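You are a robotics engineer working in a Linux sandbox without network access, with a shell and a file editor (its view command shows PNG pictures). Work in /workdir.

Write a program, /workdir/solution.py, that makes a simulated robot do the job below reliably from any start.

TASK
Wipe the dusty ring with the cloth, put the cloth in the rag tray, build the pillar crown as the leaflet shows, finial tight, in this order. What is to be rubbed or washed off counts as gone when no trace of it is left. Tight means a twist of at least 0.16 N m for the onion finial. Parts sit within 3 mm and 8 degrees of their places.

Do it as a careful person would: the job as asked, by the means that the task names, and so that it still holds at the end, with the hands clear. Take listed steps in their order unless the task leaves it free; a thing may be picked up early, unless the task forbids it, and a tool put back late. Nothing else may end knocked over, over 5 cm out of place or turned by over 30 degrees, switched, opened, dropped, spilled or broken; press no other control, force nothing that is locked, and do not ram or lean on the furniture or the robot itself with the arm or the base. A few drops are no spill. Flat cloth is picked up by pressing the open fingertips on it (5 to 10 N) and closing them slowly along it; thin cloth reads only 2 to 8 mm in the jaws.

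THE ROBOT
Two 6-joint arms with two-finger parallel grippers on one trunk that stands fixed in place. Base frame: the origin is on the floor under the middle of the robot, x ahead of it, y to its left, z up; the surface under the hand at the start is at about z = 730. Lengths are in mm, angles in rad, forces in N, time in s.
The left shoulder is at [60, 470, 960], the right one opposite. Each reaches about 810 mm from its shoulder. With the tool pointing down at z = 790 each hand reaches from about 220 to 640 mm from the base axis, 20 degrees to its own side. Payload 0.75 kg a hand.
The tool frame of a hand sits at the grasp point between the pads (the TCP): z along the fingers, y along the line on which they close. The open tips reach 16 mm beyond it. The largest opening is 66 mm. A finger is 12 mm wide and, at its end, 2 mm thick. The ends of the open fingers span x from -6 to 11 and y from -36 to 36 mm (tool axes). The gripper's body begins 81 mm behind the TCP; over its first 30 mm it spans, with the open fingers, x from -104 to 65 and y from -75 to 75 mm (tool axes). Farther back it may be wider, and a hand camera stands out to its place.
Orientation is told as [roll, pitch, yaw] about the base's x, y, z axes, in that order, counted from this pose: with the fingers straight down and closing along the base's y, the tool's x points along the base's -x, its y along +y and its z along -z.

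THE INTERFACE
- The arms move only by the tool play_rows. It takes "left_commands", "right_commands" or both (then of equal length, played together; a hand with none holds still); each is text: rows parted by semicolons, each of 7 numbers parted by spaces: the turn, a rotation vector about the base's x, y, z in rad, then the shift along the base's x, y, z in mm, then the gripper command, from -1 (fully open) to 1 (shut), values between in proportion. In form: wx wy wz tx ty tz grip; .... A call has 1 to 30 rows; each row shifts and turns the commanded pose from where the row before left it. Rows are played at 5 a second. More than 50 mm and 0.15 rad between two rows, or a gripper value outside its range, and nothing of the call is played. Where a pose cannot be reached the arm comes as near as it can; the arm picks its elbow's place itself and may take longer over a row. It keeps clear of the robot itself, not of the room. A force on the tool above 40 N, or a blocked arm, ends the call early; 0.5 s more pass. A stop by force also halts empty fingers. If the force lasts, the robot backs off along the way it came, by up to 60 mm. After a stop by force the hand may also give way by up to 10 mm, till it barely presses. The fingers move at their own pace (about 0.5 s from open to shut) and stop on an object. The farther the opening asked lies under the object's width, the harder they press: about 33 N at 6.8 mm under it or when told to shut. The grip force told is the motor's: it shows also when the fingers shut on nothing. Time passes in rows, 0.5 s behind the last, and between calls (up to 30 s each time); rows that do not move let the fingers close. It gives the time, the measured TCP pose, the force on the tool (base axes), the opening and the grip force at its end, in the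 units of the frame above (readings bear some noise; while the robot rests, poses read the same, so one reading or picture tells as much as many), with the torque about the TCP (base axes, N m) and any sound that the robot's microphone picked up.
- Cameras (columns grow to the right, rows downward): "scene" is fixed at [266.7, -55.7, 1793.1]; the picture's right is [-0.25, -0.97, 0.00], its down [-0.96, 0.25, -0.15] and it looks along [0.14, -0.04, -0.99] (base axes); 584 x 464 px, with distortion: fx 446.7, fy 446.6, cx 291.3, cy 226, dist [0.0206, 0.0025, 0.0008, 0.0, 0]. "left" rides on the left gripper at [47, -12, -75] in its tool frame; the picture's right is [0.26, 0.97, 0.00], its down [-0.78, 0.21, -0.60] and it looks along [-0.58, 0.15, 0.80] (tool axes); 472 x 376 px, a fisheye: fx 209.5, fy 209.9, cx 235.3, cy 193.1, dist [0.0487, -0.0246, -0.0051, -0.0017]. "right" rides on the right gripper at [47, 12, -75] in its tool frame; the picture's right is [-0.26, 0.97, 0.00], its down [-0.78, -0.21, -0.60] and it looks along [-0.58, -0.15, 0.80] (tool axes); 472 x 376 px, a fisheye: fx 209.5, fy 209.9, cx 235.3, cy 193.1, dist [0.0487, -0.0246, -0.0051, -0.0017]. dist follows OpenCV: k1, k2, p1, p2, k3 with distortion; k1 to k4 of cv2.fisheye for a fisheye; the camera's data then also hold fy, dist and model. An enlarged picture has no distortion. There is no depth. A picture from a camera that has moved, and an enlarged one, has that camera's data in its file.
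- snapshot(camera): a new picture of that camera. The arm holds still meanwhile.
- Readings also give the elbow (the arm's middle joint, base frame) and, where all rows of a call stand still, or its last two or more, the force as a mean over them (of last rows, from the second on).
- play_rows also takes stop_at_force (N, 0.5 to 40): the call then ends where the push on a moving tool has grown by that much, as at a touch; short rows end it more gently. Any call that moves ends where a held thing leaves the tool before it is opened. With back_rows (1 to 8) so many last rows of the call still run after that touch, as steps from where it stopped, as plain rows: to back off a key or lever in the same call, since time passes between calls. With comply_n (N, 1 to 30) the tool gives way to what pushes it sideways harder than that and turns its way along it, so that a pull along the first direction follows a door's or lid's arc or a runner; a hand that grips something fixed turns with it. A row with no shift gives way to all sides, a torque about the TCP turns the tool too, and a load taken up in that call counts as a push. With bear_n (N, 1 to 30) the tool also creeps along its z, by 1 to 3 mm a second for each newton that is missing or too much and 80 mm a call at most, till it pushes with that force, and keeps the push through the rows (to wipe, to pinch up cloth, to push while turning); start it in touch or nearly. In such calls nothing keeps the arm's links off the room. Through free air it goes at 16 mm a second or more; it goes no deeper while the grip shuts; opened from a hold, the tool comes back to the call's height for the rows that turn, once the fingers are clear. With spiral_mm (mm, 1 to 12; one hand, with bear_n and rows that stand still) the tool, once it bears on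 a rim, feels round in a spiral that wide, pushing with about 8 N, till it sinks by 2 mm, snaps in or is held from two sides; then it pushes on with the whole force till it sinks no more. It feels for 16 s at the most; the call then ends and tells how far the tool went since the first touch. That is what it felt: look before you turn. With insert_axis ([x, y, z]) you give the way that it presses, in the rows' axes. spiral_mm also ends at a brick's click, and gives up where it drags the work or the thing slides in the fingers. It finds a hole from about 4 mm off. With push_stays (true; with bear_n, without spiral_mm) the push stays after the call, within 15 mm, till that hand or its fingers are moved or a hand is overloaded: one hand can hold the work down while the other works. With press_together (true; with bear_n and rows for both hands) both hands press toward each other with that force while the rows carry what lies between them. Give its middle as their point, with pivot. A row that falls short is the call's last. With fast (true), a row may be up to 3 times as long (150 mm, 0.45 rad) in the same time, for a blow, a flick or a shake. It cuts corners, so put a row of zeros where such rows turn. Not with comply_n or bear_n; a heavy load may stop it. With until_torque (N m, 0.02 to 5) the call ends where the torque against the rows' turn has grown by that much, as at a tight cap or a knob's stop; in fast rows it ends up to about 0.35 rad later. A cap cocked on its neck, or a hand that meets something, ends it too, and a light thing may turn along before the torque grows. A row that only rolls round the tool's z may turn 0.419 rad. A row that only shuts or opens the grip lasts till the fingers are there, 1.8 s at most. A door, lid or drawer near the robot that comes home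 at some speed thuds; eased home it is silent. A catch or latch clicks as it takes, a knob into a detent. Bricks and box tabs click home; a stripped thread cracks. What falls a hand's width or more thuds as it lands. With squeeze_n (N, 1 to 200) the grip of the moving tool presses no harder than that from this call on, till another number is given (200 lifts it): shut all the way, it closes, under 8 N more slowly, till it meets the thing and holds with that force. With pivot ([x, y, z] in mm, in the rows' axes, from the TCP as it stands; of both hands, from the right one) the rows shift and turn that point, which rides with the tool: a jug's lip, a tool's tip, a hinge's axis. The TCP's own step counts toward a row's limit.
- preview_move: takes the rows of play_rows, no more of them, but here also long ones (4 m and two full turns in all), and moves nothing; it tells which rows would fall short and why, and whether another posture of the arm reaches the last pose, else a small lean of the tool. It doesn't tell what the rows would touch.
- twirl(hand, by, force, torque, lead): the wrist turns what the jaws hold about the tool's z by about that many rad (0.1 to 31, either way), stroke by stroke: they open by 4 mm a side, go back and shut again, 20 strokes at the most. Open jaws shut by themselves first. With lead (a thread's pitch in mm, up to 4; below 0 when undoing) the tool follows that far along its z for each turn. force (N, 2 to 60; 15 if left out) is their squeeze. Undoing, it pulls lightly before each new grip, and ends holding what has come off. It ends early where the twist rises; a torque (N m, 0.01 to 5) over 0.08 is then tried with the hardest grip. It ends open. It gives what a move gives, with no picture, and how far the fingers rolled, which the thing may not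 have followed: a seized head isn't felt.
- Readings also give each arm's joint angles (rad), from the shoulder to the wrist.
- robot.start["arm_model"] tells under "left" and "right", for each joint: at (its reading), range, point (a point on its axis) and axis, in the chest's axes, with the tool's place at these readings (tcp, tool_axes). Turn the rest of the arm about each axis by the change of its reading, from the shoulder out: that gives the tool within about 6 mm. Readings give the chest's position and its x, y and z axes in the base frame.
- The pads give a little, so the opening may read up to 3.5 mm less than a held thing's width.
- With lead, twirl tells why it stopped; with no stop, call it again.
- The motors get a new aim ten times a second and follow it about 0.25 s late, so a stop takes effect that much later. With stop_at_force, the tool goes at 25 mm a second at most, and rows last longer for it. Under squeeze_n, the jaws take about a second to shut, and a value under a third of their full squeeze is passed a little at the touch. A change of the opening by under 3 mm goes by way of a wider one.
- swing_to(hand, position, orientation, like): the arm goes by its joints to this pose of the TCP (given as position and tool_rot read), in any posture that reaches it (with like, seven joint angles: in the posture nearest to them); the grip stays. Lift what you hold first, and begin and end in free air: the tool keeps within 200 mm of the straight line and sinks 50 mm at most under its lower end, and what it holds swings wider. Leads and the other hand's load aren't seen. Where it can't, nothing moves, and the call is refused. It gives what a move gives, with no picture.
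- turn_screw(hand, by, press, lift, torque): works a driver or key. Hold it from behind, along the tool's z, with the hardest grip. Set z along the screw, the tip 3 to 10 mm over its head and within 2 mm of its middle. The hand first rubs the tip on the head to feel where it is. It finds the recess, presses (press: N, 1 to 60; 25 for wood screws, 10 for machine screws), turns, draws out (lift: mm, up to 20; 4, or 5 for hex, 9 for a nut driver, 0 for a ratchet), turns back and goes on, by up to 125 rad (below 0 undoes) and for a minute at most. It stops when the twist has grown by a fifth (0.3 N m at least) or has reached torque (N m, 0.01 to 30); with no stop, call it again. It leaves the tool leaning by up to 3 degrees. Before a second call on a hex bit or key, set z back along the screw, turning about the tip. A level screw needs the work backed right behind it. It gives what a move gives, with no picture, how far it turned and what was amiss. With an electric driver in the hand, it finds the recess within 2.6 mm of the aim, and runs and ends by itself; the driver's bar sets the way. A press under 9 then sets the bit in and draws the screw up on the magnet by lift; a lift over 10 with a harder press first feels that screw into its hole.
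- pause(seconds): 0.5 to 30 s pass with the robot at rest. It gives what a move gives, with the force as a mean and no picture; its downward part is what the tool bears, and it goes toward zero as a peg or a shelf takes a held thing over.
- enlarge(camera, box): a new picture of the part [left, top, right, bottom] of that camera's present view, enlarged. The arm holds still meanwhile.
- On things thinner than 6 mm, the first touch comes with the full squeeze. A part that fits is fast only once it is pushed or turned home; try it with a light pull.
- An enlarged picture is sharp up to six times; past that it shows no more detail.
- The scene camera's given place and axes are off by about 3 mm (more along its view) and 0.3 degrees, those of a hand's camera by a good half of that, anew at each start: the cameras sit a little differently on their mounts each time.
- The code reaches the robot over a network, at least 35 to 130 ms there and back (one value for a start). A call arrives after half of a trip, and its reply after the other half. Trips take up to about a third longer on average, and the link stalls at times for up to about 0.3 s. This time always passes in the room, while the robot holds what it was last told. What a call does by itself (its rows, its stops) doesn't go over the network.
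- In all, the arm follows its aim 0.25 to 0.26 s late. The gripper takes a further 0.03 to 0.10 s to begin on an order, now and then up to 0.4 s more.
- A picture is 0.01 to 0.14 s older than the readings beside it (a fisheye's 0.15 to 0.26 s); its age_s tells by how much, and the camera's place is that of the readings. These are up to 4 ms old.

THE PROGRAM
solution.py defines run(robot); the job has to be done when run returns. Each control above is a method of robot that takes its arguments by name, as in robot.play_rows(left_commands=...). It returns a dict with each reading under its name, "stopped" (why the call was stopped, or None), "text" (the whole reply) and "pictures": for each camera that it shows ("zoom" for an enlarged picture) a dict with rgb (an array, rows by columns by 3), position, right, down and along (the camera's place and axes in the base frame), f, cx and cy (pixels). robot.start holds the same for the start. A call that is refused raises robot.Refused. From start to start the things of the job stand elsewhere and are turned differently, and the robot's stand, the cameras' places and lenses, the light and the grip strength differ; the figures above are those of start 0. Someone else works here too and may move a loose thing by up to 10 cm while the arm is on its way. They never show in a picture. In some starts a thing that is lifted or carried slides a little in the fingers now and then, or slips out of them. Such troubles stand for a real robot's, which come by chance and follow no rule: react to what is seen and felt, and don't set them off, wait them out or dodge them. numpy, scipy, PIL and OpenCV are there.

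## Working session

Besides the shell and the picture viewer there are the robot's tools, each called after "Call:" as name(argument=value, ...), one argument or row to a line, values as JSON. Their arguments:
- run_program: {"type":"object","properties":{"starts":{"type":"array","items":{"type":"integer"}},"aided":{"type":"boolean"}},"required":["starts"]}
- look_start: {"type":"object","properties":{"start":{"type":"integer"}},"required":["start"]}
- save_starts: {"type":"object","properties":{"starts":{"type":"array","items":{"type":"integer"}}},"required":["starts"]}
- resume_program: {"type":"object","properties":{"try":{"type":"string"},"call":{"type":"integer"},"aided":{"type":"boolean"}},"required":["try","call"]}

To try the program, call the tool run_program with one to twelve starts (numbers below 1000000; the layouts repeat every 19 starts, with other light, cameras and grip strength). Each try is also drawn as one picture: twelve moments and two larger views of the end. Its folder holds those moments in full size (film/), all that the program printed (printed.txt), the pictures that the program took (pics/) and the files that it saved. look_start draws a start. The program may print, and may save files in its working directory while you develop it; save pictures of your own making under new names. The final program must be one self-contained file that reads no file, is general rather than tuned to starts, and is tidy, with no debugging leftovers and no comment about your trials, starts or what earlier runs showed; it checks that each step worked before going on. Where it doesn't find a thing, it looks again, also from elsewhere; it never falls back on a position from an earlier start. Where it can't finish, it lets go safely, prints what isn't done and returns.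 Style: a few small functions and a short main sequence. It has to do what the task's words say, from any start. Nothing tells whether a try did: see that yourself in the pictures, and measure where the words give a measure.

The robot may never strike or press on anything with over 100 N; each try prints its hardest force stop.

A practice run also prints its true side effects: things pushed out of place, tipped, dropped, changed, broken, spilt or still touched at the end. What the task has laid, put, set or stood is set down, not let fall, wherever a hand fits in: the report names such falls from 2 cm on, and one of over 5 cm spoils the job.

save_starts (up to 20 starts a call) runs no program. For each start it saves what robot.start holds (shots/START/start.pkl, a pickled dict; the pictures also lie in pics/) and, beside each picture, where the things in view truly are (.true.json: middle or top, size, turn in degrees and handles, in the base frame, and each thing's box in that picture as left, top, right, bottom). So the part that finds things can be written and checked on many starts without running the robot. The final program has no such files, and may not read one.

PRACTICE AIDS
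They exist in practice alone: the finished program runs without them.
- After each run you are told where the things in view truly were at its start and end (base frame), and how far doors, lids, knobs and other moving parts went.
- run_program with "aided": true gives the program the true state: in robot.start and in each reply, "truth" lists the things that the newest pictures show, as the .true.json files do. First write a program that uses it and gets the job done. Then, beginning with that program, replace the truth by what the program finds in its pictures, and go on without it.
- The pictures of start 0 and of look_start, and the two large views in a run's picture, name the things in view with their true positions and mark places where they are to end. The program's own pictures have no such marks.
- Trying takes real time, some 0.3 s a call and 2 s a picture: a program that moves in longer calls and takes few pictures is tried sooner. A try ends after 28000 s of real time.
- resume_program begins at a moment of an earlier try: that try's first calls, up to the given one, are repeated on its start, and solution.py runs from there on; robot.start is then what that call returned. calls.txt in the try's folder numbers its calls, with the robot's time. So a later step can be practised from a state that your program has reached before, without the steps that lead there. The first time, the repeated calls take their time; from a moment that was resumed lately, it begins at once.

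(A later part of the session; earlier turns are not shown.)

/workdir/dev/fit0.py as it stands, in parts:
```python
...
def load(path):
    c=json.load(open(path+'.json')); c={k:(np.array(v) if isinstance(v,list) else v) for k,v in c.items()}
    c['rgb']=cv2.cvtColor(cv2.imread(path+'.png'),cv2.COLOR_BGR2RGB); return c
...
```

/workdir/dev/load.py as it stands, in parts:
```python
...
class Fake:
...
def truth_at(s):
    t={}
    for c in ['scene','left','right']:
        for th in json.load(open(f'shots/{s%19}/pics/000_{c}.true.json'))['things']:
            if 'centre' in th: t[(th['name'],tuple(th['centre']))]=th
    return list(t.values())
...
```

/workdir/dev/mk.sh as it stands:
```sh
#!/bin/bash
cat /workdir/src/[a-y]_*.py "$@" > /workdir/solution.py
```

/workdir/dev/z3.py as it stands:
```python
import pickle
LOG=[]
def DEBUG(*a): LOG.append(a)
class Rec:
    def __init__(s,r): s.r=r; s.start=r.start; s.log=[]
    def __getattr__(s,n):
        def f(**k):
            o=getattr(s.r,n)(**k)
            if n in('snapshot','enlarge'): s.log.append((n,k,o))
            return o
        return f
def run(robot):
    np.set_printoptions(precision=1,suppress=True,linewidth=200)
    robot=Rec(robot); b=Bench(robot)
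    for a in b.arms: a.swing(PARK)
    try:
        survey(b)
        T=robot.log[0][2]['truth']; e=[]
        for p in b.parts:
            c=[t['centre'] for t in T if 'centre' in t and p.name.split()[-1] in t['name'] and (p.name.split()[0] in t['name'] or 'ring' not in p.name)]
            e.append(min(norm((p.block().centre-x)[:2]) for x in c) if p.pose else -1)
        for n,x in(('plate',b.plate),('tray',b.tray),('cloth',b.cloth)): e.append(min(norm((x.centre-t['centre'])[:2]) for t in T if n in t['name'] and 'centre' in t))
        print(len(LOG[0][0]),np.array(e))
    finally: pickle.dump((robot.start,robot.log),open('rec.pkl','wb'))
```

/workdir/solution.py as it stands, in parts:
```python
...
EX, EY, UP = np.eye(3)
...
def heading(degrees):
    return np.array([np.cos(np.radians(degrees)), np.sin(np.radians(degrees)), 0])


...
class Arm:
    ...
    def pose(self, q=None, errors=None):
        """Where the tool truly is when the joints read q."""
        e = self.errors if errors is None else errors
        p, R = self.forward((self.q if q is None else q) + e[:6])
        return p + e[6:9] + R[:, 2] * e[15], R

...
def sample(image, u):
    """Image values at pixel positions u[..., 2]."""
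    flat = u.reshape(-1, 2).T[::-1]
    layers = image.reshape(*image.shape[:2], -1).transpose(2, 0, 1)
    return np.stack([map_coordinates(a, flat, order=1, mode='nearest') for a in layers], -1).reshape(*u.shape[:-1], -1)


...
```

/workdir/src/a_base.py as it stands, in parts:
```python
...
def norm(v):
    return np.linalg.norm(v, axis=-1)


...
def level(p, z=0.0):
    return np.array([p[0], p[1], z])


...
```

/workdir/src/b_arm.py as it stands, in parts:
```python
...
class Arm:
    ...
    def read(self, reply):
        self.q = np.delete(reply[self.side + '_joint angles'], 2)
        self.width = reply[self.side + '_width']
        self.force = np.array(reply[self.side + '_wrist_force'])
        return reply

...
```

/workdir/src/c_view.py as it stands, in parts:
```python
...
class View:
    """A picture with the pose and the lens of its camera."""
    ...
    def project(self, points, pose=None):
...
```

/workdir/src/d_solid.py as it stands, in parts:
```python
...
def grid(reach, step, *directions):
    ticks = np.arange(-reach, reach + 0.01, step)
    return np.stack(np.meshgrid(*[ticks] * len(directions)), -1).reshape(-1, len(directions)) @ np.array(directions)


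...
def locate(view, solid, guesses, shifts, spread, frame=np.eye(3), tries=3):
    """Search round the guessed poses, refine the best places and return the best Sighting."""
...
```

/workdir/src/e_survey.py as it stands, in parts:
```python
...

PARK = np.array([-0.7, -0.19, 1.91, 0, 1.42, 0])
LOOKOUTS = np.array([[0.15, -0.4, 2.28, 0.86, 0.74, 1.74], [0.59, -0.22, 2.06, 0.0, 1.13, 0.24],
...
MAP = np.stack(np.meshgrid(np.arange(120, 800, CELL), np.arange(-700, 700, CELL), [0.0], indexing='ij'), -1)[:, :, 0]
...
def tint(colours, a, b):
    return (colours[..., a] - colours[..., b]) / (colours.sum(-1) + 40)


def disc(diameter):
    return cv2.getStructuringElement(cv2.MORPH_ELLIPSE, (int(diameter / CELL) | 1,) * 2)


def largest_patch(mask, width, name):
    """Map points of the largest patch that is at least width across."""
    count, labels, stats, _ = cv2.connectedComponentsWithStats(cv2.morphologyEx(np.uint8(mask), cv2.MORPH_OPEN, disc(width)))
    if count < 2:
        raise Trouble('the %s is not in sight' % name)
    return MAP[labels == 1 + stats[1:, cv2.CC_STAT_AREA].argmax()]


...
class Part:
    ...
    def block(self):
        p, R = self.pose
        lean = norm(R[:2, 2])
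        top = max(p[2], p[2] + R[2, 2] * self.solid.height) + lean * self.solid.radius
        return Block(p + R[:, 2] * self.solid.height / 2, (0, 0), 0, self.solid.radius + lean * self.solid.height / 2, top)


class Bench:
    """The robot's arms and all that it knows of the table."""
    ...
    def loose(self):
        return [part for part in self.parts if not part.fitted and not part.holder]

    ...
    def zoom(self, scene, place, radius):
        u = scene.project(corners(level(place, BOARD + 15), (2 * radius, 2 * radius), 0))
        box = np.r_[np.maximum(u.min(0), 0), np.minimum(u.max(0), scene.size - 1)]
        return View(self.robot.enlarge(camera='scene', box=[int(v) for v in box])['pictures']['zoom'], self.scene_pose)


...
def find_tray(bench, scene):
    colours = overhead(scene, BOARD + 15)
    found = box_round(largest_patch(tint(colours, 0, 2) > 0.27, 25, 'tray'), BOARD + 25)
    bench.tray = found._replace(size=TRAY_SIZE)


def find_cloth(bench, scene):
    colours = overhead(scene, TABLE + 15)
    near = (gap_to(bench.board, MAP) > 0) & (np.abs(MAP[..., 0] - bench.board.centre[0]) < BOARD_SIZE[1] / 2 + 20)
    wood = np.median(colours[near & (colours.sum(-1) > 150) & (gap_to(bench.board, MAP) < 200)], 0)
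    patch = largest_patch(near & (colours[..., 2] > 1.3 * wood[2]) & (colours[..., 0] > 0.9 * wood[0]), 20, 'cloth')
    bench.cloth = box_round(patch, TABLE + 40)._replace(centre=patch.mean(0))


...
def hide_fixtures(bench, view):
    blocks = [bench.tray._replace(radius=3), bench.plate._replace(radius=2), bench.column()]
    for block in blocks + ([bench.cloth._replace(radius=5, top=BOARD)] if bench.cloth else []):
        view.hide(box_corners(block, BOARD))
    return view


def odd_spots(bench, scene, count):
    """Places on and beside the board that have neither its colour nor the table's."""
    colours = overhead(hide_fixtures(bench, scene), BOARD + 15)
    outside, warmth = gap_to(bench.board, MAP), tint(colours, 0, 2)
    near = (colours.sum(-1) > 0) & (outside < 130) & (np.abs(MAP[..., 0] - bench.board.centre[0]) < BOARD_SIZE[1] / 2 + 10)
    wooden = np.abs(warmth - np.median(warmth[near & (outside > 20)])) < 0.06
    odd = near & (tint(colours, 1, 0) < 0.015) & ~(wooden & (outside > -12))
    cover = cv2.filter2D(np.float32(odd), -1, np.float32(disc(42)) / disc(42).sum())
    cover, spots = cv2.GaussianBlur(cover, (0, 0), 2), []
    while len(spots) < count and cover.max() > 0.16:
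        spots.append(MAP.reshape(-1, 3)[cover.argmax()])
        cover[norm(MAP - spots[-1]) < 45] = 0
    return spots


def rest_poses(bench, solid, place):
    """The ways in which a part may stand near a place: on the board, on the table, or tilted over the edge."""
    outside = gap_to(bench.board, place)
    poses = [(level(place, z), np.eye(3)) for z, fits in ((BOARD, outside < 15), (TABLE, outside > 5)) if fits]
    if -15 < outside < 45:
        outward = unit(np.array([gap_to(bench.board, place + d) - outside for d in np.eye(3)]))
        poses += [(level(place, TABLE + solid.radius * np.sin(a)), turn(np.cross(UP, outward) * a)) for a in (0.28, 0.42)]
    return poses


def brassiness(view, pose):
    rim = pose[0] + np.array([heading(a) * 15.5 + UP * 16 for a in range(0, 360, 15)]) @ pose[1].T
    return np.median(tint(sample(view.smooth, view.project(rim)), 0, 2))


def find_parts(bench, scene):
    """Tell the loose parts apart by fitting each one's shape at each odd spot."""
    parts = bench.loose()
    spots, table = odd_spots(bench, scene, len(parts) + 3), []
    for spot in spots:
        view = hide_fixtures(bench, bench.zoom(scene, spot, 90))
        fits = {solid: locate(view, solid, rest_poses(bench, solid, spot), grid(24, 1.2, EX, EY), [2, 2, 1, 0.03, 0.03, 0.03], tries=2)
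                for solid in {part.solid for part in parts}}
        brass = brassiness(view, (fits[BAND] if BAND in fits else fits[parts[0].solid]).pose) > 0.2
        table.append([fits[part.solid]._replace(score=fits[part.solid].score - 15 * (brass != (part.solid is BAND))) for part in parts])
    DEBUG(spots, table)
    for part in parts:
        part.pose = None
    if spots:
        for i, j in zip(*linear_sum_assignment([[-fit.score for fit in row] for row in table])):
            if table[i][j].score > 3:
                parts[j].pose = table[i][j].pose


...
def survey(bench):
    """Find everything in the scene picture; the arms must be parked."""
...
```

```bash
cd /workdir; python3 - <<'E'
import re
f='src/e_survey.py'; s=open(f).read()
s=s.replace("PARK = np.array([-0.7, -0.19, 1.91, 0, 1.42, 0])","PARK = np.array([-1.3, -0.45, 2.15, 0, 1.3, 0])")
s=s.replace("tint(colours, 0, 2) > 0.27, 25, 'tray'","tint(colours, 1, 2) > 0.14, 30, 'tray'")
s=s.replace("""    count, labels, stats, _ = cv2.connectedComponentsWithStats(cv2.morphologyEx(np.uint8(mask), cv2.MORPH_OPEN, disc(width)))
""","""    count, labels, stats, _ = cv2.connectedComponentsWithStats(cv2.morphologyEx(np.uint8(mask), cv2.MORPH_OPEN, disc(width)))
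""")
s=s.replace("""    patch = largest_patch(near & (colours[..., 2] > 1.3 * wood[2]) & (colours[..., 0] > 0.9 * wood[0]), 20, 'cloth')
""","""    pale = near & (colours[..., 2] > 1.3 * wood[2]) & (colours[..., 0] > 0.9 * wood[0])
    patch = largest_patch(cv2.morphologyEx(np.uint8(pale), cv2.MORPH_CLOSE, disc(25)), 30, 'cloth')
""")
open(f,'w').write(s)
E
cat > /tmp/t.py <<'E'
exec(open('/workdir/dev/load.py').read())
import time
LOG=[]
def DEBUG(*a): LOG.append(a)
for s in (95, 96, 97, 98, 100, 101, 102, 104, 105, 109, 110, 111):
    rec=pickle.load(open(f'runs/017_start{s}/rec.pkl','rb')); rb=Fake(0); rb.start=rec['start']; rb.snapshot=lambda camera:{'pictures':{'scene':rec['scene']}}
    b=Bench(rb); b.zoom=lambda sc,p,r:min([View(z,b.scene_pose) for z in rec['zoom'][1:]],key=lambda v:norm(v.project(level(p,742))-v.size/2))
    t0=time.time(); survey(b); T=truth_at(s); e=[]
    for p in b.parts:
        c=[t['centre'] for t in T if p.name.split()[-1] in t['name'] and (p.name.split()[0] in t['name'] or 'ring' not in p.name)]
        e.append(min(norm((p.block().centre-x)[:2]) for x in c) if p.pose else -1)
    for n,x in(('plate',b.plate),('tray',b.tray),('cloth',b.cloth)): e.append(min(norm((x.centre-t['centre'])[:2]) for t in T if n in t['name']))
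    print(s,len(LOG[-1][0]),np.round(e),round(time.time()-t0,1))
    if max(e[:6])>14 or min(e)<0:
      for sp,row in zip(*LOG[-1]):
        t=min(T,key=lambda t:norm((sp-t['centre'])[:2]))
        print('   ',t['name'][:22].ljust(22),round(norm((sp-t['centre'])[:2])),np.round([f.score for f in row]),np.round([f.quality for f in row],2))
E
python3 /tmp/t.py
```

```text
95 6 [10. 11.  8. 10.  8. 11. 10. 14.  6.] 10.0
96 9 [  4.   4.   3.  -1. 148.  -1.   3.   5.  19.] 15.1
    bright ring            183 [-11. -21.  -4. -21.  -7.  -3.] [-0.1  -0.13 -0.07 -0.13 -0.09 -0.06]
    bright ring            157 [-10. -15.  -4. -15.  -5.  -2.] [-0.1  -0.01 -0.07 -0.01 -0.06 -0.04]
    bright ring            197 [-25. -22. -11. -22. -17. -11.] [-0.22 -0.14 -0.21 -0.14 -0.2  -0.18]
    bright ring            211 [-22. -23.  -8. -23. -16.  -9.] [-0.21 -0.17 -0.15 -0.17 -0.2  -0.15]
    ribbed globe           11 [23. -4. 22. -4. 17. 15.] [0.22 0.23 0.41 0.23 0.2  0.26]
    bright ring            205 [ -3. -12.  -2. -12.  -1.   0.] [-0.08  0.13 -0.09  0.13 -0.02  0.01]
    bright ring            138 [  6. -14.   4. -14.   3.   5.] [0.15 0.02 0.11 0.02 0.08 0.19]
    dusty ring             12 [61.  4. 24.  4. 45. 16.] [0.58 0.4  0.46 0.4  0.52 0.26]
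    brass band             1 [  3.  24.  -6.  24.  11. -10.] [0.17 0.5  0.17 0.5  0.3  0.08]
97 9 [ 7.  8.  7.  7.  7.  7.  7.  6. 17.] 15.2
98 9 [  7.   6.   5.   6. 246.   5.   5.   8.  14.] 11.8
    ribbed globe           14 [29. -5. 22. -5. 20. 15.] [0.28 0.21 0.41 0.21 0.24 0.26]
    onion finial           3 [25. -8. 10. -8. 12. 22.] [0.23 0.14 0.17 0.14 0.15 0.41]
    dusty ring             8 [63.  8. 30.  8. 45. 27.] [0.59 0.47 0.51 0.47 0.57 0.49]
    brass band             5 [ -4.  26.  -7.  26.   8. -10.] [0.1  0.52 0.14 0.52 0.29 0.09]
    bright ring            4 [31. -1.  9. -1. 31. 17.] [0.29 0.29 0.18 0.29 0.38 0.29]
    brass band             6 [-1. 27. -9. 27. 11. -7.] [0.13 0.55 0.11 0.55 0.32 0.14]
    dusty ring             37 [63.  7. 16.  7. 43. 26.] [0.6  0.46 0.28 0.46 0.56 0.47]
    onion finial           45 [  1. -11.  -4. -11.   8.   5.] [ 0.01  0.09 -0.08  0.09  0.1   0.08]
    dusty ring             43 [ 9. -5. -6. -5. 12. 11.] [ 0.08  0.21 -0.1   0.21  0.15  0.2 ]
100 9 [  3.   1.   1.   1. 308.   2.   1.   3.  15.] 11.4
    onion finial           0 [25. -8. 12. -8. 10. 25.] [0.24 0.15 0.2  0.15 0.13 0.45]
    dusty ring             13 [65.  6. 29.  6. 46. 28.] [0.61 0.43 0.49 0.43 0.59 0.51]
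    bright ring            3 [38.  9. 19.  9. 38. 19.] [0.36 0.5  0.32 0.5  0.49 0.35]
    brass band             2 [-1. 27. -9. 27. 10. -8.] [0.13 0.6  0.1  0.6  0.34 0.13]
    ribbed globe           6 [40.  2. 29.  2. 26. 21.] [0.38 0.36 0.48 0.36 0.34 0.38]
    brass band             0 [ 1. 26. -5. 26.  9. -8.] [0.15 0.53 0.19 0.53 0.3  0.12]
    dusty ring             32 [64.  7. 15.  7. 38. 25.] [0.6  0.45 0.25 0.45 0.5  0.46]
    dusty ring             39 [39. -3. 21. -3. 31. 19.] [0.37 0.25 0.36 0.25 0.41 0.35]
    onion finial           44 [ 3. -8.  1. -8.  1.  4.] [0.04 0.15 0.04 0.15 0.01 0.07]
101 9 [  3.   2.   2.   2. 171.   4.   4.   5.  13.] 11.7
    ribbed globe           11 [27. -7. 22. -7. 18. 13.] [0.26 0.17 0.41 0.17 0.21 0.23]
    onion finial           2 [25. -9. 10. -9. 13. 24.] [0.24 0.12 0.17 0.12 0.16 0.43]
    dusty ring             11 [64.  6. 28.  6. 46. 27.] [0.6  0.44 0.49 0.44 0.58 0.49]
    bright ring            2 [32.  6. 14.  6. 33. 16.] [0.3  0.45 0.23 0.45 0.44 0.29]
    brass band             3 [-0. 25. -7. 25.  8. -7.] [0.14 0.51 0.15 0.51 0.28 0.13]
    brass band             2 [ -3.  27.  -9.  27.   8. -10.] [0.11 0.55 0.1  0.55 0.29 0.1 ]
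    dusty ring             35 [40.  6.  6.  6. 34. 20.] [0.38 0.42 0.1  0.42 0.43 0.35]
    ribbed globe           56 [-2. -8. -3. -8.  0. -4.] [-0.02  0.14 -0.06  0.14  0.   -0.07]
    dusty ring             41 [  8. -10.  -8. -10.   6.  -3.] [ 0.07  0.11 -0.13  0.11  0.07 -0.05]
102 9 [  7.   7.   7.   7. 238.   6.   5.   6.  14.] 12.7
    ribbed globe           14 [31. -2. 26. -2. 19. 15.] [0.29 0.26 0.44 0.26 0.23 0.26]
    onion finial           5 [32. -6. 13. -6. 24. 26.] [0.3  0.18 0.22 0.18 0.32 0.47]
    dusty ring             8 [62.  7. 31.  7. 43. 26.] [0.58 0.46 0.52 0.46 0.56 0.47]
    brass band             6 [ -2.  27. -12.  27.   9.  -9.] [0.12 0.56 0.06 0.56 0.3  0.12]
    bright ring            6 [32.  0. 12.  0. 32. 16.] [0.29 0.31 0.2  0.31 0.39 0.28]
    brass band             7 [ -1.  27. -10.  27.   8.  -7.] [0.13 0.57 0.08 0.57 0.3  0.14]
    green job board        21 [64.  7. 20.  7. 41. 25.] [0.6  0.47 0.34 0.47 0.54 0.45]
    green job board        31 [47.  1. 19.  1. 31. 25.] [0.44 0.33 0.32 0.33 0.41 0.45]
    dusty ring             39 [  3. -15.  -7. -15.   1.  -5.] [ 0.03  0.01 -0.12  0.01  0.01 -0.08]
104 9 [  2.   1.   1.   1. 133.   1.   2.   2.  17.] 14.5
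    onion finial           3 [29. -7. 13. -7. 13. 25.] [0.27 0.16 0.22 0.16 0.17 0.44]
    ribbed globe           10 [29. -4. 19. -4. 21. 13.] [0.26 0.22 0.36 0.22 0.25 0.22]
    dusty ring             12 [64.  8. 27.  8. 46. 27.] [0.59 0.46 0.48 0.46 0.56 0.47]
    bright ring            1 [33.  4. 17.  4. 36. 16.] [0.3  0.39 0.29 0.39 0.44 0.29]
    brass band             0 [ 1. 26. -7. 26. 11. -8.] [0.15 0.53 0.15 0.53 0.32 0.11]
    brass band             5 [  1.  23.  -5.  23.   9. -11.] [0.15 0.48 0.19 0.48 0.29 0.08]
    dusty ring             33 [64.  8. 13.  8. 46. 24.] [0.58 0.47 0.24 0.47 0.56 0.41]
    dusty ring             40 [24.  1.  0.  1. 22. 12.] [0.22 0.32 0.   0.32 0.27 0.21]
    ribbed globe           36 [-19. -19.  -8. -19. -11.  -3.] [-0.17 -0.09 -0.15 -0.09 -0.13 -0.06]
105 7 [  0.   2.   2.   2. 180.   2.   2.   0.  18.] 12.2
    onion finial           8 [ 23. -11.   9. -11.  11.  22.] [0.21 0.08 0.15 0.08 0.14 0.4 ]
    dusty ring             13 [63.  5. 27.  5. 45. 27.] [0.59 0.4  0.47 0.4  0.56 0.49]
    brass band             5 [ -6.  21. -11.  21.   5. -16.] [ 0.09  0.44  0.08  0.44  0.24 -0.02]
    brass band             3 [ -4.  23.  -7.  23.   9. -11.] [0.11 0.46 0.15 0.46 0.29 0.07]
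    ribbed globe           3 [38.  1. 27.  1. 27. 18.] [0.35 0.33 0.47 0.33 0.33 0.32]
    bright ring            4 [34.  0. 15.  0. 37. 13.] [0.32 0.31 0.28 0.31 0.44 0.22]
    dusty ring             32 [63.  6. 12.  6. 36. 20.] [0.59 0.43 0.21 0.43 0.45 0.36]
109 8 [  4.   3.   4.   4. 157.   3.   3.   2.  19.] 12.7
    ribbed globe           5 [31. -4. 24. -4. 19. 16.] [0.28 0.23 0.44 0.23 0.23 0.27]
    onion finial           2 [ 14. -11.   6. -11.   9.  19.] [0.12 0.08 0.11 0.08 0.1  0.32]
    dusty ring             17 [62.  5. 27.  5. 45. 27.] [0.58 0.41 0.47 0.41 0.56 0.48]
    brass band             3 [-0. 27. -9. 27.  8. -8.] [0.14 0.57 0.1  0.57 0.32 0.13]
    brass band             4 [ -2.  27. -10.  27.  10.  -9.] [0.12 0.56 0.09 0.56 0.31 0.11]
    bright ring            7 [32. -2. 13. -2. 35. 14.] [0.3  0.27 0.25 0.27 0.42 0.24]
    dusty ring             29 [62.  5. 16.  5. 45. 24.] [0.58 0.41 0.29 0.41 0.56 0.42]
    dusty ring             43 [14. -2. -7. -2. 14.  6.] [ 0.13  0.26 -0.12  0.26  0.17  0.1 ]
110 9 [  2.   1.   1.   1.   2. 345.   1.   2.  16.] 17.0
    ribbed globe           12 [31. -4. 22. -4. 20. 15.] [0.29 0.22 0.41 0.22 0.23 0.26]
    onion finial           12 [ 13. -11.   7. -11.  11.  16.] [0.12 0.08 0.12 0.08 0.13 0.28]
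    dusty ring             9 [62.  6. 32.  6. 43. 27.] [0.58 0.45 0.53 0.45 0.56 0.5 ]
    bright ring            2 [35.  7. 16.  7. 37. 15.] [0.32 0.44 0.28 0.44 0.46 0.27]
    brass band             0 [-2. 27. -6. 27.  8. -9.] [0.12 0.55 0.16 0.55 0.29 0.1 ]
    brass band             0 [ -1.  28. -12.  28.  10.  -8.] [0.13 0.58 0.06 0.58 0.33 0.13]
    dusty ring             36 [47.  5. 16.  5. 31. 23.] [0.44 0.42 0.26 0.42 0.41 0.43]
    ribbed globe           111 [  0. -14.  -4. -14.  -1.  -4.] [ 0.    0.03 -0.08  0.03 -0.01 -0.06]
    pillar plate           114 [  0. -18.  -3. -18.  -2.  -5.] [ 0.   -0.06 -0.05 -0.06 -0.02 -0.09]
111 8 [ 4.  4.  4.  4.  4.  4.  3.  6. 14.] 12.4
```

```bash
cd /workdir; python3 - <<'E'
f='src/e_survey.py'; s=open(f).read()
old=s[s.index("    cover = cv2.filter2D(np.float32(odd)"):s.index("def rest_poses")]
new='''    spots = []
    while len(spots) < count:
        cover = cv2.GaussianBlur(cv2.filter2D(np.float32(odd), -1, np.float32(disc(42)) / disc(42).sum()), (0, 0), 3)
        if cover.max() < 0.16:
            break
        spots.append(MAP.reshape(-1, 3)[cover.argmax()])
        odd &= norm(MAP - spots[-1]) > 46
    return spots


'''
s=s.replace(old,new)
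s=s.replace("""        table.append([fits[part.solid]._replace(score=fits[part.solid].score - 15 * (brass != (part.solid is BAND))) for part in parts])
""","""        table.append([fits[part.solid]._replace(score=fits[part.solid].quality - 0.25 * (brass != (part.solid is BAND)))
                      for part in parts])
""")
s=s.replace("if table[i][j].score > 3:","if table[i][j].score > 0.18:")
open(f,'w').write(s)
E
sed -i 's/np.round(\[f.score for f in row\]),//' /tmp/t.py; python3 /tmp/t.py
```

```text
95 6 [244.  11. 240.  10.   8.  11.  10.  14.   6.] 10.7
    onion finial           8 [0.17 0.08 0.17 0.08 0.12 0.36]
    dusty ring             8 [0.54 0.49 0.6  0.49 0.5  0.45]
    brass band             11 [0.16 0.6  0.15 0.6  0.33 0.11]
    brass band             10 [0.19 0.6  0.16 0.6  0.41 0.21]
    ribbed globe           11 [0.37 0.38 0.39 0.38 0.33 0.35]
    bright ring            4 [0.24 0.28 0.21 0.28 0.29 0.28]
96 9 [ 4.  2.  2.  4.  4.  2.  3.  5. 19.] 14.8
97 9 [ 7.  8.  7.  7.  7.  7.  7.  6. 17.] 13.5
98 7 [ 6.  6.  5.  6.  6.  5.  5.  8. 14.] 10.4
100 6 [ 2.  1.  1.  1.  1.  2.  1.  3. 15.] 8.8
101 6 [ 3.  2.  2.  2.  3.  4.  4.  5. 13.] 8.8
102 6 [ 6.  7.  7.  7.  8.  6.  5.  6. 14.] 7.6
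104 6 [ 2.  1.  1.  1.  2.  1.  2.  2. 17.] 8.2
105 6 [ 0.  2.  2.  2.  1.  2.  2.  0. 18.] 11.4
109 6 [ 4.  3.  4.  4.  4.  3.  3.  2. 19.] 11.2
110 9 [ 1.  1.  1.  1.  2.  1.  1.  2. 16.] 19.3
111 6 [ 4.  4.  4.  4.  4.  4.  3.  6. 14.] 9.0
```

```bash
cd /workdir; python3 - <<'E'
f='src/e_survey.py'; s=open(f).read()
old=s[s.index("def brassiness"):s.index("    DEBUG(spots")]
new='''def finish_of(view, pose, scene_level):
    """Whether the part at a pose looks like brass, like dust or like bare steel."""
    rim = pose[0] + np.array([heading(a) * 16 + UP * 18 for a in range(0, 360, 15)]) @ pose[1].T
    colours = sample(view.smooth, view.project(rim))
    return np.median(tint(colours, 0, 2)), np.median(colours.sum(1)) / scene_level


def find_parts(bench, scene):
    """Tell the loose parts apart by fitting each one's shape at each odd spot."""
    parts = bench.loose()
    spots, table = odd_spots(bench, scene, len(parts) + 3), []
    for spot in spots:
        view = hide_fixtures(bench, bench.zoom(scene, spot, 90))
        fits = {solid: locate(view, solid, rest_poses(bench, solid, spot), grid(24, 1.2, EX, EY), [2, 2, 1, 0.03, 0.03, 0.03], tries=2)
                for solid in {part.solid for part in parts}}
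        fin = finish_of(view, max(fits.values(), key=lambda f: f.quality).pose, np.median(view.smooth[view.green > 0.015].sum(-1)))
        DEBUG(fin)
        brass = fin[0] > 0.2
        table.append([fits[part.solid]._replace(score=fits[part.solid].quality - 0.25 * (brass != (part.solid is BAND)))
                      for part in parts])
'''
s=s.replace(old,new)
open(f,'w').write(s)
E
sed -i 's/len(LOG\[0\]\[0\])/len(LOG[-1][0])/' dev/z3.py; dev/mk.sh dev/z3.py; python3 -c "exec(open('solution.py').read())"
```

```text
(no output)
```

Call:
run_program(
  starts=[190,191,192,193,194,195,196,197,198,205,206,208],
  aided=true,
)

```text
start 190: the program crashed; ended at 22 s after 10 calls; force stops 0; side effects: none; picture: runs/020_start190/film.png
truly, at the start (base frame, mm): cloth middle [552.0, -411.0, 741.0]; dusty ring middle [403.0, 56.0, 754.0], turned -9.0 degrees; rag tray top [383.0, -180.0, 746.0], turned -90.0 degrees; pillar plate middle [568.0, 40.0, 816.0], turned -23.0 degrees; brass band middle [362.0, -63.0, 750.0], turned -113.0 degrees; ribbed globe middle [467.0, 287.0, 764.0], turned -10.0 degrees; brass band middle [330.0, 9.0, 750.0], turned 115.0 degrees; bright ring middle [565.0, 178.0, 754.0], turned 52.0 degrees; onion finial middle [582.0, -251.0, 775.0], turned 90.0 degrees; rag tray middle [383.0, -180.0, 754.0], turned -90.0 degrees; green job board middle [463.0, 10.0, 736.0], turned -90.0 degrees
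truly, at the end (base frame, mm): cloth middle [552.0, -411.0, 741.0]; dusty ring middle [403.0, 56.0, 754.0], turned -9.0 degrees; rag tray top [383.0, -180.0, 746.0], turned -90.0 degrees; pillar plate middle [568.0, 40.0, 816.0], turned -23.0 degrees; brass band middle [362.0, -63.0, 750.0], turned -113.0 degrees; ribbed globe middle [467.0, 287.0, 764.0], turned -10.0 degrees; brass band middle [330.0, 9.0, 750.0], turned 115.0 degrees; bright ring middle [565.0, 178.0, 754.0], turned 52.0 degrees; onion finial middle [582.0, -251.0, 775.0], turned 90.0 degrees
Traceback (most recent call last):
  File "solution.py", line 712, in run
    for n,x in(('plate',b.plate),('tray',b.tray),('cloth',b.cloth)): e.append(min(norm((x.centre-t['centre'])[:2]) for t in T if n in t['name'] and 'centre' in t))
                                                                              ~~~^^^^^^^^^^^^^^^^^^^^^^^^^^^^^^^^^^^^^^^^^^^^^^^^^^^^^^^^^^^^^^^^^^^^^^^^^^^^^^^^^
ValueError: min() iterable argument is empty

start 191: the program crashed; ended at 20 s after 10 calls; force stops 0; side effects: none; picture: runs/020_start191/film.png
truly, at the start (base frame, mm): cloth middle [552.0, -311.0, 741.0]; dusty ring middle [464.0, 176.0, 754.0], turned 95.0 degrees; rag tray top [378.0, 15.0, 746.0], turned -4.0 degrees; pillar plate middle [551.0, 29.0, 816.0], turned 97.0 degrees; brass band middle [560.0, 328.0, 750.0], turned 74.0 degrees; ribbed globe middle [500.0, 256.0, 764.0], turned -20.0 degrees; brass band middle [632.0, 139.0, 750.0], turned -1.0 degrees; bright ring middle [477.0, 368.0, 754.0], turned 162.0 degrees; onion finial middle [590.0, -120.0, 775.0], turned 128.0 degrees; green job board middle [463.0, 109.0, 736.0], turned -90.0 degrees; rag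 tray middle [378.0, 15.0, 754.0], turned -4.0 degrees
truly, at the end (base frame, mm): cloth middle [552.0, -311.0, 741.0]; dusty ring middle [464.0, 176.0, 754.0], turned 95.0 degrees; rag tray top [378.0, 15.0, 746.0], turned -4.0 degrees; pillar plate middle [551.0, 29.0, 816.0], turned 97.0 degrees; brass band middle [560.0, 328.0, 750.0], turned 74.0 degrees; ribbed globe middle [500.0, 256.0, 764.0], turned -20.0 degrees; brass band middle [632.0, 139.0, 750.0], turned -1.0 degrees; bright ring middle [477.0, 368.0, 754.0], turned 162.0 degrees; onion finial middle [590.0, -120.0, 775.0], turned 128.0 degrees
Traceback (most recent call last):
  File "solution.py", line 712, in run
    for n,x in(('plate',b.plate),('tray',b.tray),('cloth',b.cloth)): e.append(min(norm((x.centre-t['centre'])[:2]) for t in T if n in t['name'] and 'centre' in t))
                                                                              ~~~^^^^^^^^^^^^^^^^^^^^^^^^^^^^^^^^^^^^^^^^^^^^^^^^^^^^^^^^^^^^^^^^^^^^^^^^^^^^^^^^^
ValueError: min() iterable argument is empty

start 192: the program crashed; ended at 20 s after 10 calls; force stops 0; side effects: none; picture: runs/020_start192/film.png
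truly, at the start (base frame, mm): cloth middle [502.0, -261.0, 741.0]; dusty ring middle [395.0, 283.0, 754.0], turned 12.0 degrees; rag tray top [333.0, -30.0, 746.0], turned -90.0 degrees; pillar plate middle [525.0, 112.0, 816.0], turned 100.0 degrees; brass band middle [383.0, 99.0, 750.0], turned 84.0 degrees; ribbed globe middle [345.0, 380.0, 764.0], turned 90.0 degrees; brass band middle [484.0, 214.0, 750.0], turned -87.0 degrees; bright ring middle [448.0, 449.0, 751.0], turned 141.0 degrees; onion finial middle [481.0, -30.0, 775.0], turned 111.0 degrees; rag tray middle [333.0, -30.0, 754.0], turned -90.0 degrees; green job board middle [413.0, 160.0, 736.0], turned -90.0 degrees
truly, at the end (base frame, mm): cloth middle [502.0, -261.0, 741.0]; dusty ring middle [395.0, 283.0, 754.0], turned 12.0 degrees; rag tray top [333.0, -30.0, 746.0], turned -90.0 degrees; pillar plate middle [525.0, 112.0, 816.0], turned 100.0 degrees; brass band middle [383.0, 99.0, 750.0], turned 84.0 degrees; ribbed globe middle [345.0, 380.0, 764.0], turned 90.0 degrees; brass band middle [484.0, 214.0, 750.0], turned -87.0 degrees; bright ring middle [448.0, 449.0, 751.0], turned 141.0 degrees; onion finial middle [481.0, -30.0, 775.0], turned 111.0 degrees
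Traceback (most recent call last):
  File "solution.py", line 712, in run
    for n,x in(('plate',b.plate),('tray',b.tray),('cloth',b.cloth)): e.append(min(norm((x.centre-t['centre'])[:2]) for t in T if n in t['name'] and 'centre' in t))
                                                                              ~~~^^^^^^^^^^^^^^^^^^^^^^^^^^^^^^^^^^^^^^^^^^^^^^^^^^^^^^^^^^^^^^^^^^^^^^^^^^^^^^^^^
ValueError: min() iterable argument is empty

start 193: the program crashed; ended at 16 s after 10 calls; force stops 0; side effects: none; picture: runs/020_start193/film.png
truly, at the start (base frame, mm): cloth middle [552.0, -411.0, 741.0]; dusty ring middle [417.0, -51.0, 754.0], turned -76.0 degrees; rag tray top [383.0, -180.0, 746.0], turned -90.0 degrees; pillar plate middle [598.0, -131.0, 816.0], turned 94.0 degrees; brass band middle [313.0, 121.0, 750.0], turned 9.0 degrees; ribbed globe middle [578.0, 172.0, 764.0], turned -170.0 degrees; brass band middle [446.0, 130.0, 750.0], turned 90.0 degrees; bright ring middle [625.0, 90.0, 754.0], turned 78.0 degrees; onion finial middle [532.0, -245.0, 775.0], turned -16.0 degrees; rag tray middle [383.0, -180.0, 754.0], turned -90.0 degrees; green job board middle [463.0, 10.0, 736.0], turned -90.0 degrees
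truly, at the end (base frame, mm): cloth middle [552.0, -411.0, 741.0]; dusty ring middle [417.0, -51.0, 754.0], turned -76.0 degrees; rag tray top [383.0, -180.0, 746.0], turned -90.0 degrees; pillar plate middle [598.0, -131.0, 816.0], turned 94.0 degrees; brass band middle [313.0, 121.0, 750.0], turned 9.0 degrees; ribbed globe middle [578.0, 172.0, 764.0], turned -170.0 degrees; brass band middle [446.0, 130.0, 750.0], turned 90.0 degrees; bright ring middle [625.0, 90.0, 754.0], turned 78.0 degrees; onion finial middle [532.0, -245.0, 775.0], turned -16.0 degrees
Traceback (most recent call last):
  File "solution.py", line 712, in run
    for n,x in(('plate',b.plate),('tray',b.tray),('cloth',b.cloth)): e.append(min(norm((x.centre-t['centre'])[:2]) for t in T if n in t['name'] and 'centre' in t))
                                                                              ~~~^^^^^^^^^^^^^^^^^^^^^^^^^^^^^^^^^^^^^^^^^^^^^^^^^^^^^^^^^^^^^^^^^^^^^^^^^^^^^^^^^
ValueError: min() iterable argument is empty

start 194: the program crashed; ended at 21 s after 10 calls; force stops 0; side effects: none; picture: runs/020_start194/film.png
truly, at the start (base frame, mm): cloth middle [502.0, -311.0, 741.0]; dusty ring middle [431.0, 264.0, 754.0], turned -17.0 degrees; rag tray top [333.0, -80.0, 746.0], turned -90.0 degrees; pillar plate middle [503.0, 80.0, 816.0], turned -90.0 degrees; brass band middle [400.0, 136.0, 750.0], turned 57.0 degrees; ribbed globe middle [327.0, 145.0, 764.0], turned -154.0 degrees; brass band middle [561.0, 302.0, 750.0], turned 165.0 degrees; bright ring middle [347.0, 318.0, 754.0], turned -165.0 degrees; onion finial middle [563.0, -113.0, 775.0], turned -12.0 degrees; rag tray middle [333.0, -80.0, 754.0], turned -90.0 degrees; green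 job board middle [413.0, 110.0, 736.0], turned -90.0 degrees
truly, at the end (base frame, mm): cloth middle [502.0, -311.0, 741.0]; dusty ring middle [431.0, 264.0, 754.0], turned -17.0 degrees; rag tray top [333.0, -80.0, 746.0], turned -90.0 degrees; pillar plate middle [503.0, 80.0, 816.0], turned -90.0 degrees; brass band middle [400.0, 136.0, 750.0], turned 57.0 degrees; ribbed globe middle [327.0, 145.0, 764.0], turned -154.0 degrees; brass band middle [561.0, 302.0, 750.0], turned 165.0 degrees; bright ring middle [347.0, 318.0, 754.0], turned -165.0 degrees; onion finial middle [563.0, -113.0, 775.0], turned -12.0 degrees
Traceback (most recent call last):
  File "solution.py", line 712, in run
    for n,x in(('plate',b.plate),('tray',b.tray),('cloth',b.cloth)): e.append(min(norm((x.centre-t['centre'])[:2]) for t in T if n in t['name'] and 'centre' in t))
                                                                              ~~~^^^^^^^^^^^^^^^^^^^^^^^^^^^^^^^^^^^^^^^^^^^^^^^^^^^^^^^^^^^^^^^^^^^^^^^^^^^^^^^^^
ValueError: min() iterable argument is empty

start 195: the program crashed; ended at 26 s after 13 calls; force stops 0; side effects: none; picture: runs/020_start195/film.png
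truly, at the start (base frame, mm): cloth middle [552.0, -311.0, 741.0]; dusty ring middle [558.0, 65.0, 754.0], turned -15.0 degrees; rag tray top [451.0, -90.0, 746.0], turned -81.0 degrees; pillar plate middle [574.0, 216.0, 816.0], turned -95.0 degrees; brass band middle [303.0, 80.0, 750.0], turned -56.0 degrees; ribbed globe middle [404.0, 175.0, 764.0], turned -178.0 degrees; brass band middle [545.0, 338.0, 750.0], turned 72.0 degrees; bright ring middle [332.0, 272.0, 754.0], turned 61.0 degrees; onion finial middle [608.0, -54.0, 775.0], turned -97.0 degrees; rag tray middle [451.0, -90.0, 754.0], turned -81.0 degrees; green job board middle [457.0, 84.0, 736.0], turned -90.0 degrees
truly, at the end (base frame, mm): cloth middle [552.0, -311.0, 741.0]; dusty ring middle [558.0, 65.0, 754.0], turned -15.0 degrees; rag tray top [451.0, -90.0, 746.0], turned -81.0 degrees; pillar plate middle [574.0, 216.0, 816.0], turned -95.0 degrees; brass band middle [303.0, 80.0, 750.0], turned -56.0 degrees; ribbed globe middle [404.0, 175.0, 764.0], turned -178.0 degrees; brass band middle [545.0, 338.0, 750.0], turned 72.0 degrees; bright ring middle [332.0, 272.0, 754.0], turned 61.0 degrees; onion finial middle [608.0, -54.0, 775.0], turned -97.0 degrees
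Traceback (most recent call last):
  File "solution.py", line 712, in run
    for n,x in(('plate',b.plate),('tray',b.tray),('cloth',b.cloth)): e.append(min(norm((x.centre-t['centre'])[:2]) for t in T if n in t['name'] and 'centre' in t))
                                                                              ~~~^^^^^^^^^^^^^^^^^^^^^^^^^^^^^^^^^^^^^^^^^^^^^^^^^^^^^^^^^^^^^^^^^^^^^^^^^^^^^^^^^
ValueError: min() iterable argument is empty

start 196: the program crashed; ended at 22 s after 11 calls; force stops 0; side effects: none; picture: runs/020_start196/film.png
truly, at the start (base frame, mm): cloth middle [552.0, -311.0, 741.0]; dusty ring middle [462.0, 187.0, 754.0], turned -167.0 degrees; rag tray top [376.0, -89.0, 746.0], turned -90.0 degrees; pillar plate middle [570.0, 52.0, 816.0], turned -36.0 degrees; brass band middle [323.0, 294.0, 750.0], turned -84.0 degrees; ribbed globe middle [611.0, 271.0, 764.0], turned 51.0 degrees; brass band middle [559.0, 190.0, 750.0], turned -160.0 degrees; bright ring middle [371.0, 48.0, 754.0], turned 78.0 degrees; onion finial middle [588.0, -121.0, 775.0], turned -70.0 degrees; rag tray middle [376.0, -89.0, 754.0], turned -90.0 degrees; green job board middle [457.0, 101.0, 736.0], turned -90.0 degrees
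truly, at the end (base frame, mm): cloth middle [552.0, -311.0, 741.0]; dusty ring middle [462.0, 187.0, 754.0], turned -167.0 degrees; rag tray top [376.0, -89.0, 746.0], turned -90.0 degrees; pillar plate middle [570.0, 52.0, 816.0], turned -36.0 degrees; brass band middle [323.0, 294.0, 750.0], turned -84.0 degrees; ribbed globe middle [611.0, 271.0, 764.0], turned 51.0 degrees; brass band middle [559.0, 190.0, 750.0], turned -160.0 degrees; bright ring middle [371.0, 48.0, 754.0], turned 78.0 degrees; onion finial middle [588.0, -121.0, 775.0], turned -70.0 degrees
Traceback (most recent call last):
  File "solution.py", line 712, in run
    for n,x in(('plate',b.plate),('tray',b.tray),('cloth',b.cloth)): e.append(min(norm((x.centre-t['centre'])[:2]) for t in T if n in t['name'] and 'centre' in t))
                                                                              ~~~^^^^^^^^^^^^^^^^^^^^^^^^^^^^^^^^^^^^^^^^^^^^^^^^^^^^^^^^^^^^^^^^^^^^^^^^^^^^^^^^^
ValueError: min() iterable argument is empty

start 197: the program crashed; ended at 11 s after 3 calls; force stops 0; side effects: none; picture: runs/020_start197/film.png
truly, at the start (base frame, mm): cloth middle [552.0, -411.0, 741.0]; dusty ring middle [436.0, 12.0, 754.0], turned 29.0 degrees; rag tray top [383.0, -180.0, 746.0], turned -90.0 degrees; pillar plate middle [554.0, -110.0, 816.0], turned -98.0 degrees; brass band middle [348.0, 161.0, 750.0], turned 152.0 degrees; ribbed globe middle [611.0, 95.0, 764.0], turned -55.0 degrees; brass band middle [457.0, 119.0, 750.0], turned 143.0 degrees; bright ring middle [546.0, 224.0, 754.0], turned -122.0 degrees; onion finial middle [349.0, -46.0, 775.0], turned 5.0 degrees; green job board middle [463.0, 10.0, 736.0], turned -90.0 degrees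; rag tray middle [383.0, -180.0, 754.0], turned -90.0 degrees
truly, at the end (base frame, mm): cloth middle [552.0, -411.0, 741.0]; dusty ring middle [436.0, 12.0, 754.0], turned 29.0 degrees; rag tray top [383.0, -180.0, 746.0], turned -90.0 degrees; pillar plate middle [554.0, -110.0, 816.0], turned -98.0 degrees; brass band middle [348.0, 161.0, 750.0], turned 152.0 degrees; ribbed globe middle [611.0, 95.0, 764.0], turned -55.0 degrees; brass band middle [457.0, 119.0, 750.0], turned 143.0 degrees; bright ring middle [546.0, 224.0, 754.0], turned -122.0 degrees; onion finial middle [349.0, -46.0, 775.0], turned 5.0 degrees
Traceback (most recent call last):
  File "solution.py", line 707, in run
    survey(b)
    ~~~~~~^^^
  File "solution.py", line 682, in survey
    find_board(bench, scene)
    ~~~~~~~~~~^^^^^^^^^^^^^^
  File "solution.py", line 561, in find_board
    raise Trouble('the edges of the board are not clear')
<run_path>.Trouble: the edges of the board are not clear

start 198: the program crashed; ended at 24 s after 13 calls; force stops 0; side effects: none; picture: runs/020_start198/film.png
truly, at the start (base frame, mm): cloth middle [552.0, -261.0, 741.0]; dusty ring middle [368.0, 187.0, 754.0], turned 60.0 degrees; rag tray top [365.0, 45.0, 746.0], turned 88.0 degrees; pillar plate middle [554.0, 134.0, 816.0], turned -143.0 degrees; brass band middle [574.0, 276.0, 750.0], turned -102.0 degrees; ribbed globe middle [330.0, 283.0, 764.0], turned 112.0 degrees; brass band middle [394.0, 363.0, 750.0], turned 112.0 degrees; bright ring middle [529.0, 389.0, 754.0], turned -159.0 degrees; onion finial middle [512.0, -89.0, 775.0], turned 0.0 degrees; rag tray middle [365.0, 45.0, 754.0], turned 88.0 degrees; green job board middle [455.0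, 155.0, 736.0], turned -90.0 degrees
truly, at the end (base frame, mm): cloth middle [552.0, -261.0, 741.0]; dusty ring middle [368.0, 187.0, 754.0], turned 60.0 degrees; rag tray top [365.0, 45.0, 746.0], turned 88.0 degrees; pillar plate middle [554.0, 134.0, 816.0], turned -143.0 degrees; brass band middle [574.0, 276.0, 750.0], turned -102.0 degrees; ribbed globe middle [330.0, 283.0, 764.0], turned 112.0 degrees; brass band middle [394.0, 363.0, 750.0], turned 112.0 degrees; bright ring middle [529.0, 389.0, 754.0], turned -159.0 degrees; onion finial middle [512.0, -89.0, 775.0], turned 0.0 degrees
Traceback (most recent call last):
  File "solution.py", line 712, in run
    for n,x in(('plate',b.plate),('tray',b.tray),('cloth',b.cloth)): e.append(min(norm((x.centre-t['centre'])[:2]) for t in T if n in t['name'] and 'centre' in t))
                                                                              ~~~^^^^^^^^^^^^^^^^^^^^^^^^^^^^^^^^^^^^^^^^^^^^^^^^^^^^^^^^^^^^^^^^^^^^^^^^^^^^^^^^^
ValueError: min() iterable argument is empty

start 205: the program crashed; ended at 26 s after 13 calls; force stops 0; side effects: none; picture: runs/020_start205/film.png
truly, at the start (base frame, mm): cloth middle [552.0, -311.0, 741.0]; dusty ring middle [392.0, 95.0, 754.0], turned 81.0 degrees; rag tray top [383.0, -80.0, 746.0], turned -90.0 degrees; pillar plate middle [580.0, 73.0, 816.0], turned -154.0 degrees; brass band middle [300.0, 145.0, 750.0], turned 117.0 degrees; ribbed globe middle [576.0, 292.0, 764.0], turned -103.0 degrees; brass band middle [477.0, 200.0, 750.0], turned -23.0 degrees; bright ring middle [339.0, 273.0, 754.0], turned 116.0 degrees; onion finial middle [598.0, -187.0, 771.0], turned -48.0 degrees; rag tray middle [383.0, -80.0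, 754.0], turned -90.0 degrees; green job board middle [463.0, 110.0, 736.0], turned -90.0 degrees
truly, at the end (base frame, mm): cloth middle [552.0, -311.0, 741.0]; dusty ring middle [392.0, 95.0, 754.0], turned 81.0 degrees; rag tray top [383.0, -80.0, 746.0], turned -90.0 degrees; pillar plate middle [580.0, 73.0, 816.0], turned -154.0 degrees; brass band middle [300.0, 145.0, 750.0], turned 117.0 degrees; ribbed globe middle [576.0, 292.0, 764.0], turned -103.0 degrees; brass band middle [477.0, 200.0, 750.0], turned -23.0 degrees; bright ring middle [339.0, 273.0, 754.0], turned 116.0 degrees; onion finial middle [598.0, -187.0, 771.0], turned -48.0 degrees
Traceback (most recent call last):
  File "solution.py", line 712, in run
    for n,x in(('plate',b.plate),('tray',b.tray),('cloth',b.cloth)): e.append(min(norm((x.centre-t['centre'])[:2]) for t in T if n in t['name'] and 'centre' in t))
                                                                              ~~~^^^^^^^^^^^^^^^^^^^^^^^^^^^^^^^^^^^^^^^^^^^^^^^^^^^^^^^^^^^^^^^^^^^^^^^^^^^^^^^^^
ValueError: min() iterable argument is empty

start 206: the program crashed; ended at 19 s after 10 calls; force stops 0; side effects: none; picture: runs/020_start206/film.png
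truly, at the start (base frame, mm): cloth middle [552.0, -411.0, 741.0]; dusty ring middle [318.0, 177.0, 754.0], turned 170.0 degrees; rag tray top [383.0, -180.0, 746.0], turned -90.0 degrees; pillar plate middle [553.0, -20.0, 816.0], turned -90.0 degrees; brass band middle [524.0, 147.0, 750.0], turned -19.0 degrees; ribbed globe middle [526.0, 220.0, 764.0], turned 87.0 degrees; brass band middle [399.0, 170.0, 750.0], turned -153.0 degrees; bright ring middle [436.0, -33.0, 754.0], turned 77.0 degrees; onion finial middle [542.0, -133.0, 775.0], turned -77.0 degrees; rag tray middle [383.0, -180.0, 754.0], turned -90.0 degrees; green job board middle [463.0, 10.0, 736.0], turned -90.0 degrees
truly, at the end (base frame, mm): cloth middle [552.0, -411.0, 741.0]; dusty ring middle [318.0, 177.0, 754.0], turned 170.0 degrees; rag tray top [383.0, -180.0, 746.0], turned -90.0 degrees; pillar plate middle [553.0, -20.0, 816.0], turned -90.0 degrees; brass band middle [524.0, 147.0, 750.0], turned -19.0 degrees; ribbed globe middle [526.0, 220.0, 764.0], turned 87.0 degrees; brass band middle [399.0, 170.0, 750.0], turned -153.0 degrees; bright ring middle [436.0, -33.0, 754.0], turned 77.0 degrees; onion finial middle [542.0, -133.0, 775.0], turned -77.0 degrees
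Traceback (most recent call last):
  File "solution.py", line 712, in run
    for n,x in(('plate',b.plate),('tray',b.tray),('cloth',b.cloth)): e.append(min(norm((x.centre-t['centre'])[:2]) for t in T if n in t['name'] and 'centre' in t))
                                                                              ~~~^^^^^^^^^^^^^^^^^^^^^^^^^^^^^^^^^^^^^^^^^^^^^^^^^^^^^^^^^^^^^^^^^^^^^^^^^^^^^^^^^
ValueError: min() iterable argument is empty

start 208: the program crashed; ended at 19 s after 12 calls; force stops 0; side effects: none; picture: runs/020_start208/film.png
truly, at the start (base frame, mm): cloth middle [552.0, -311.0, 741.0]; dusty ring middle [369.0, 313.0, 754.0], turned 153.0 degrees; rag tray top [383.0, -80.0, 746.0], turned -90.0 degrees; pillar plate middle [569.0, 166.0, 816.0], turned -73.0 degrees; brass band middle [450.0, 39.0, 750.0], turned -1.0 degrees; ribbed globe middle [607.0, 302.0, 764.0], turned -179.0 degrees; brass band middle [447.0, 331.0, 750.0], turned 31.0 degrees; bright ring middle [551.0, 37.0, 754.0], turned 67.0 degrees; onion finial middle [555.0, -69.0, 775.0], turned 83.0 degrees; green job board middle [463.0, 110.0, 736.0], turned -90.0 degrees
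truly, at the end (base frame, mm): cloth middle [552.0, -311.0, 741.0]; dusty ring middle [369.0, 313.0, 754.0], turned 153.0 degrees; rag tray top [383.0, -80.0, 746.0], turned -90.0 degrees; pillar plate middle [569.0, 166.0, 816.0], turned -73.0 degrees; brass band middle [450.0, 39.0, 750.0], turned -1.0 degrees; ribbed globe middle [607.0, 302.0, 764.0], turned -179.0 degrees; brass band middle [447.0, 331.0, 750.0], turned 31.0 degrees; bright ring middle [551.0, 37.0, 754.0], turned 67.0 degrees; onion finial middle [555.0, -69.0, 775.0], turned 83.0 degrees
Traceback (most recent call last):
  File "solution.py", line 712, in run
    for n,x in(('plate',b.plate),('tray',b.tray),('cloth',b.cloth)): e.append(min(norm((x.centre-t['centre'])[:2]) for t in T if n in t['name'] and 'centre' in t))
                                                                              ~~~^^^^^^^^^^^^^^^^^^^^^^^^^^^^^^^^^^^^^^^^^^^^^^^^^^^^^^^^^^^^^^^^^^^^^^^^^^^^^^^^^
ValueError: min() iterable argument is empty
```

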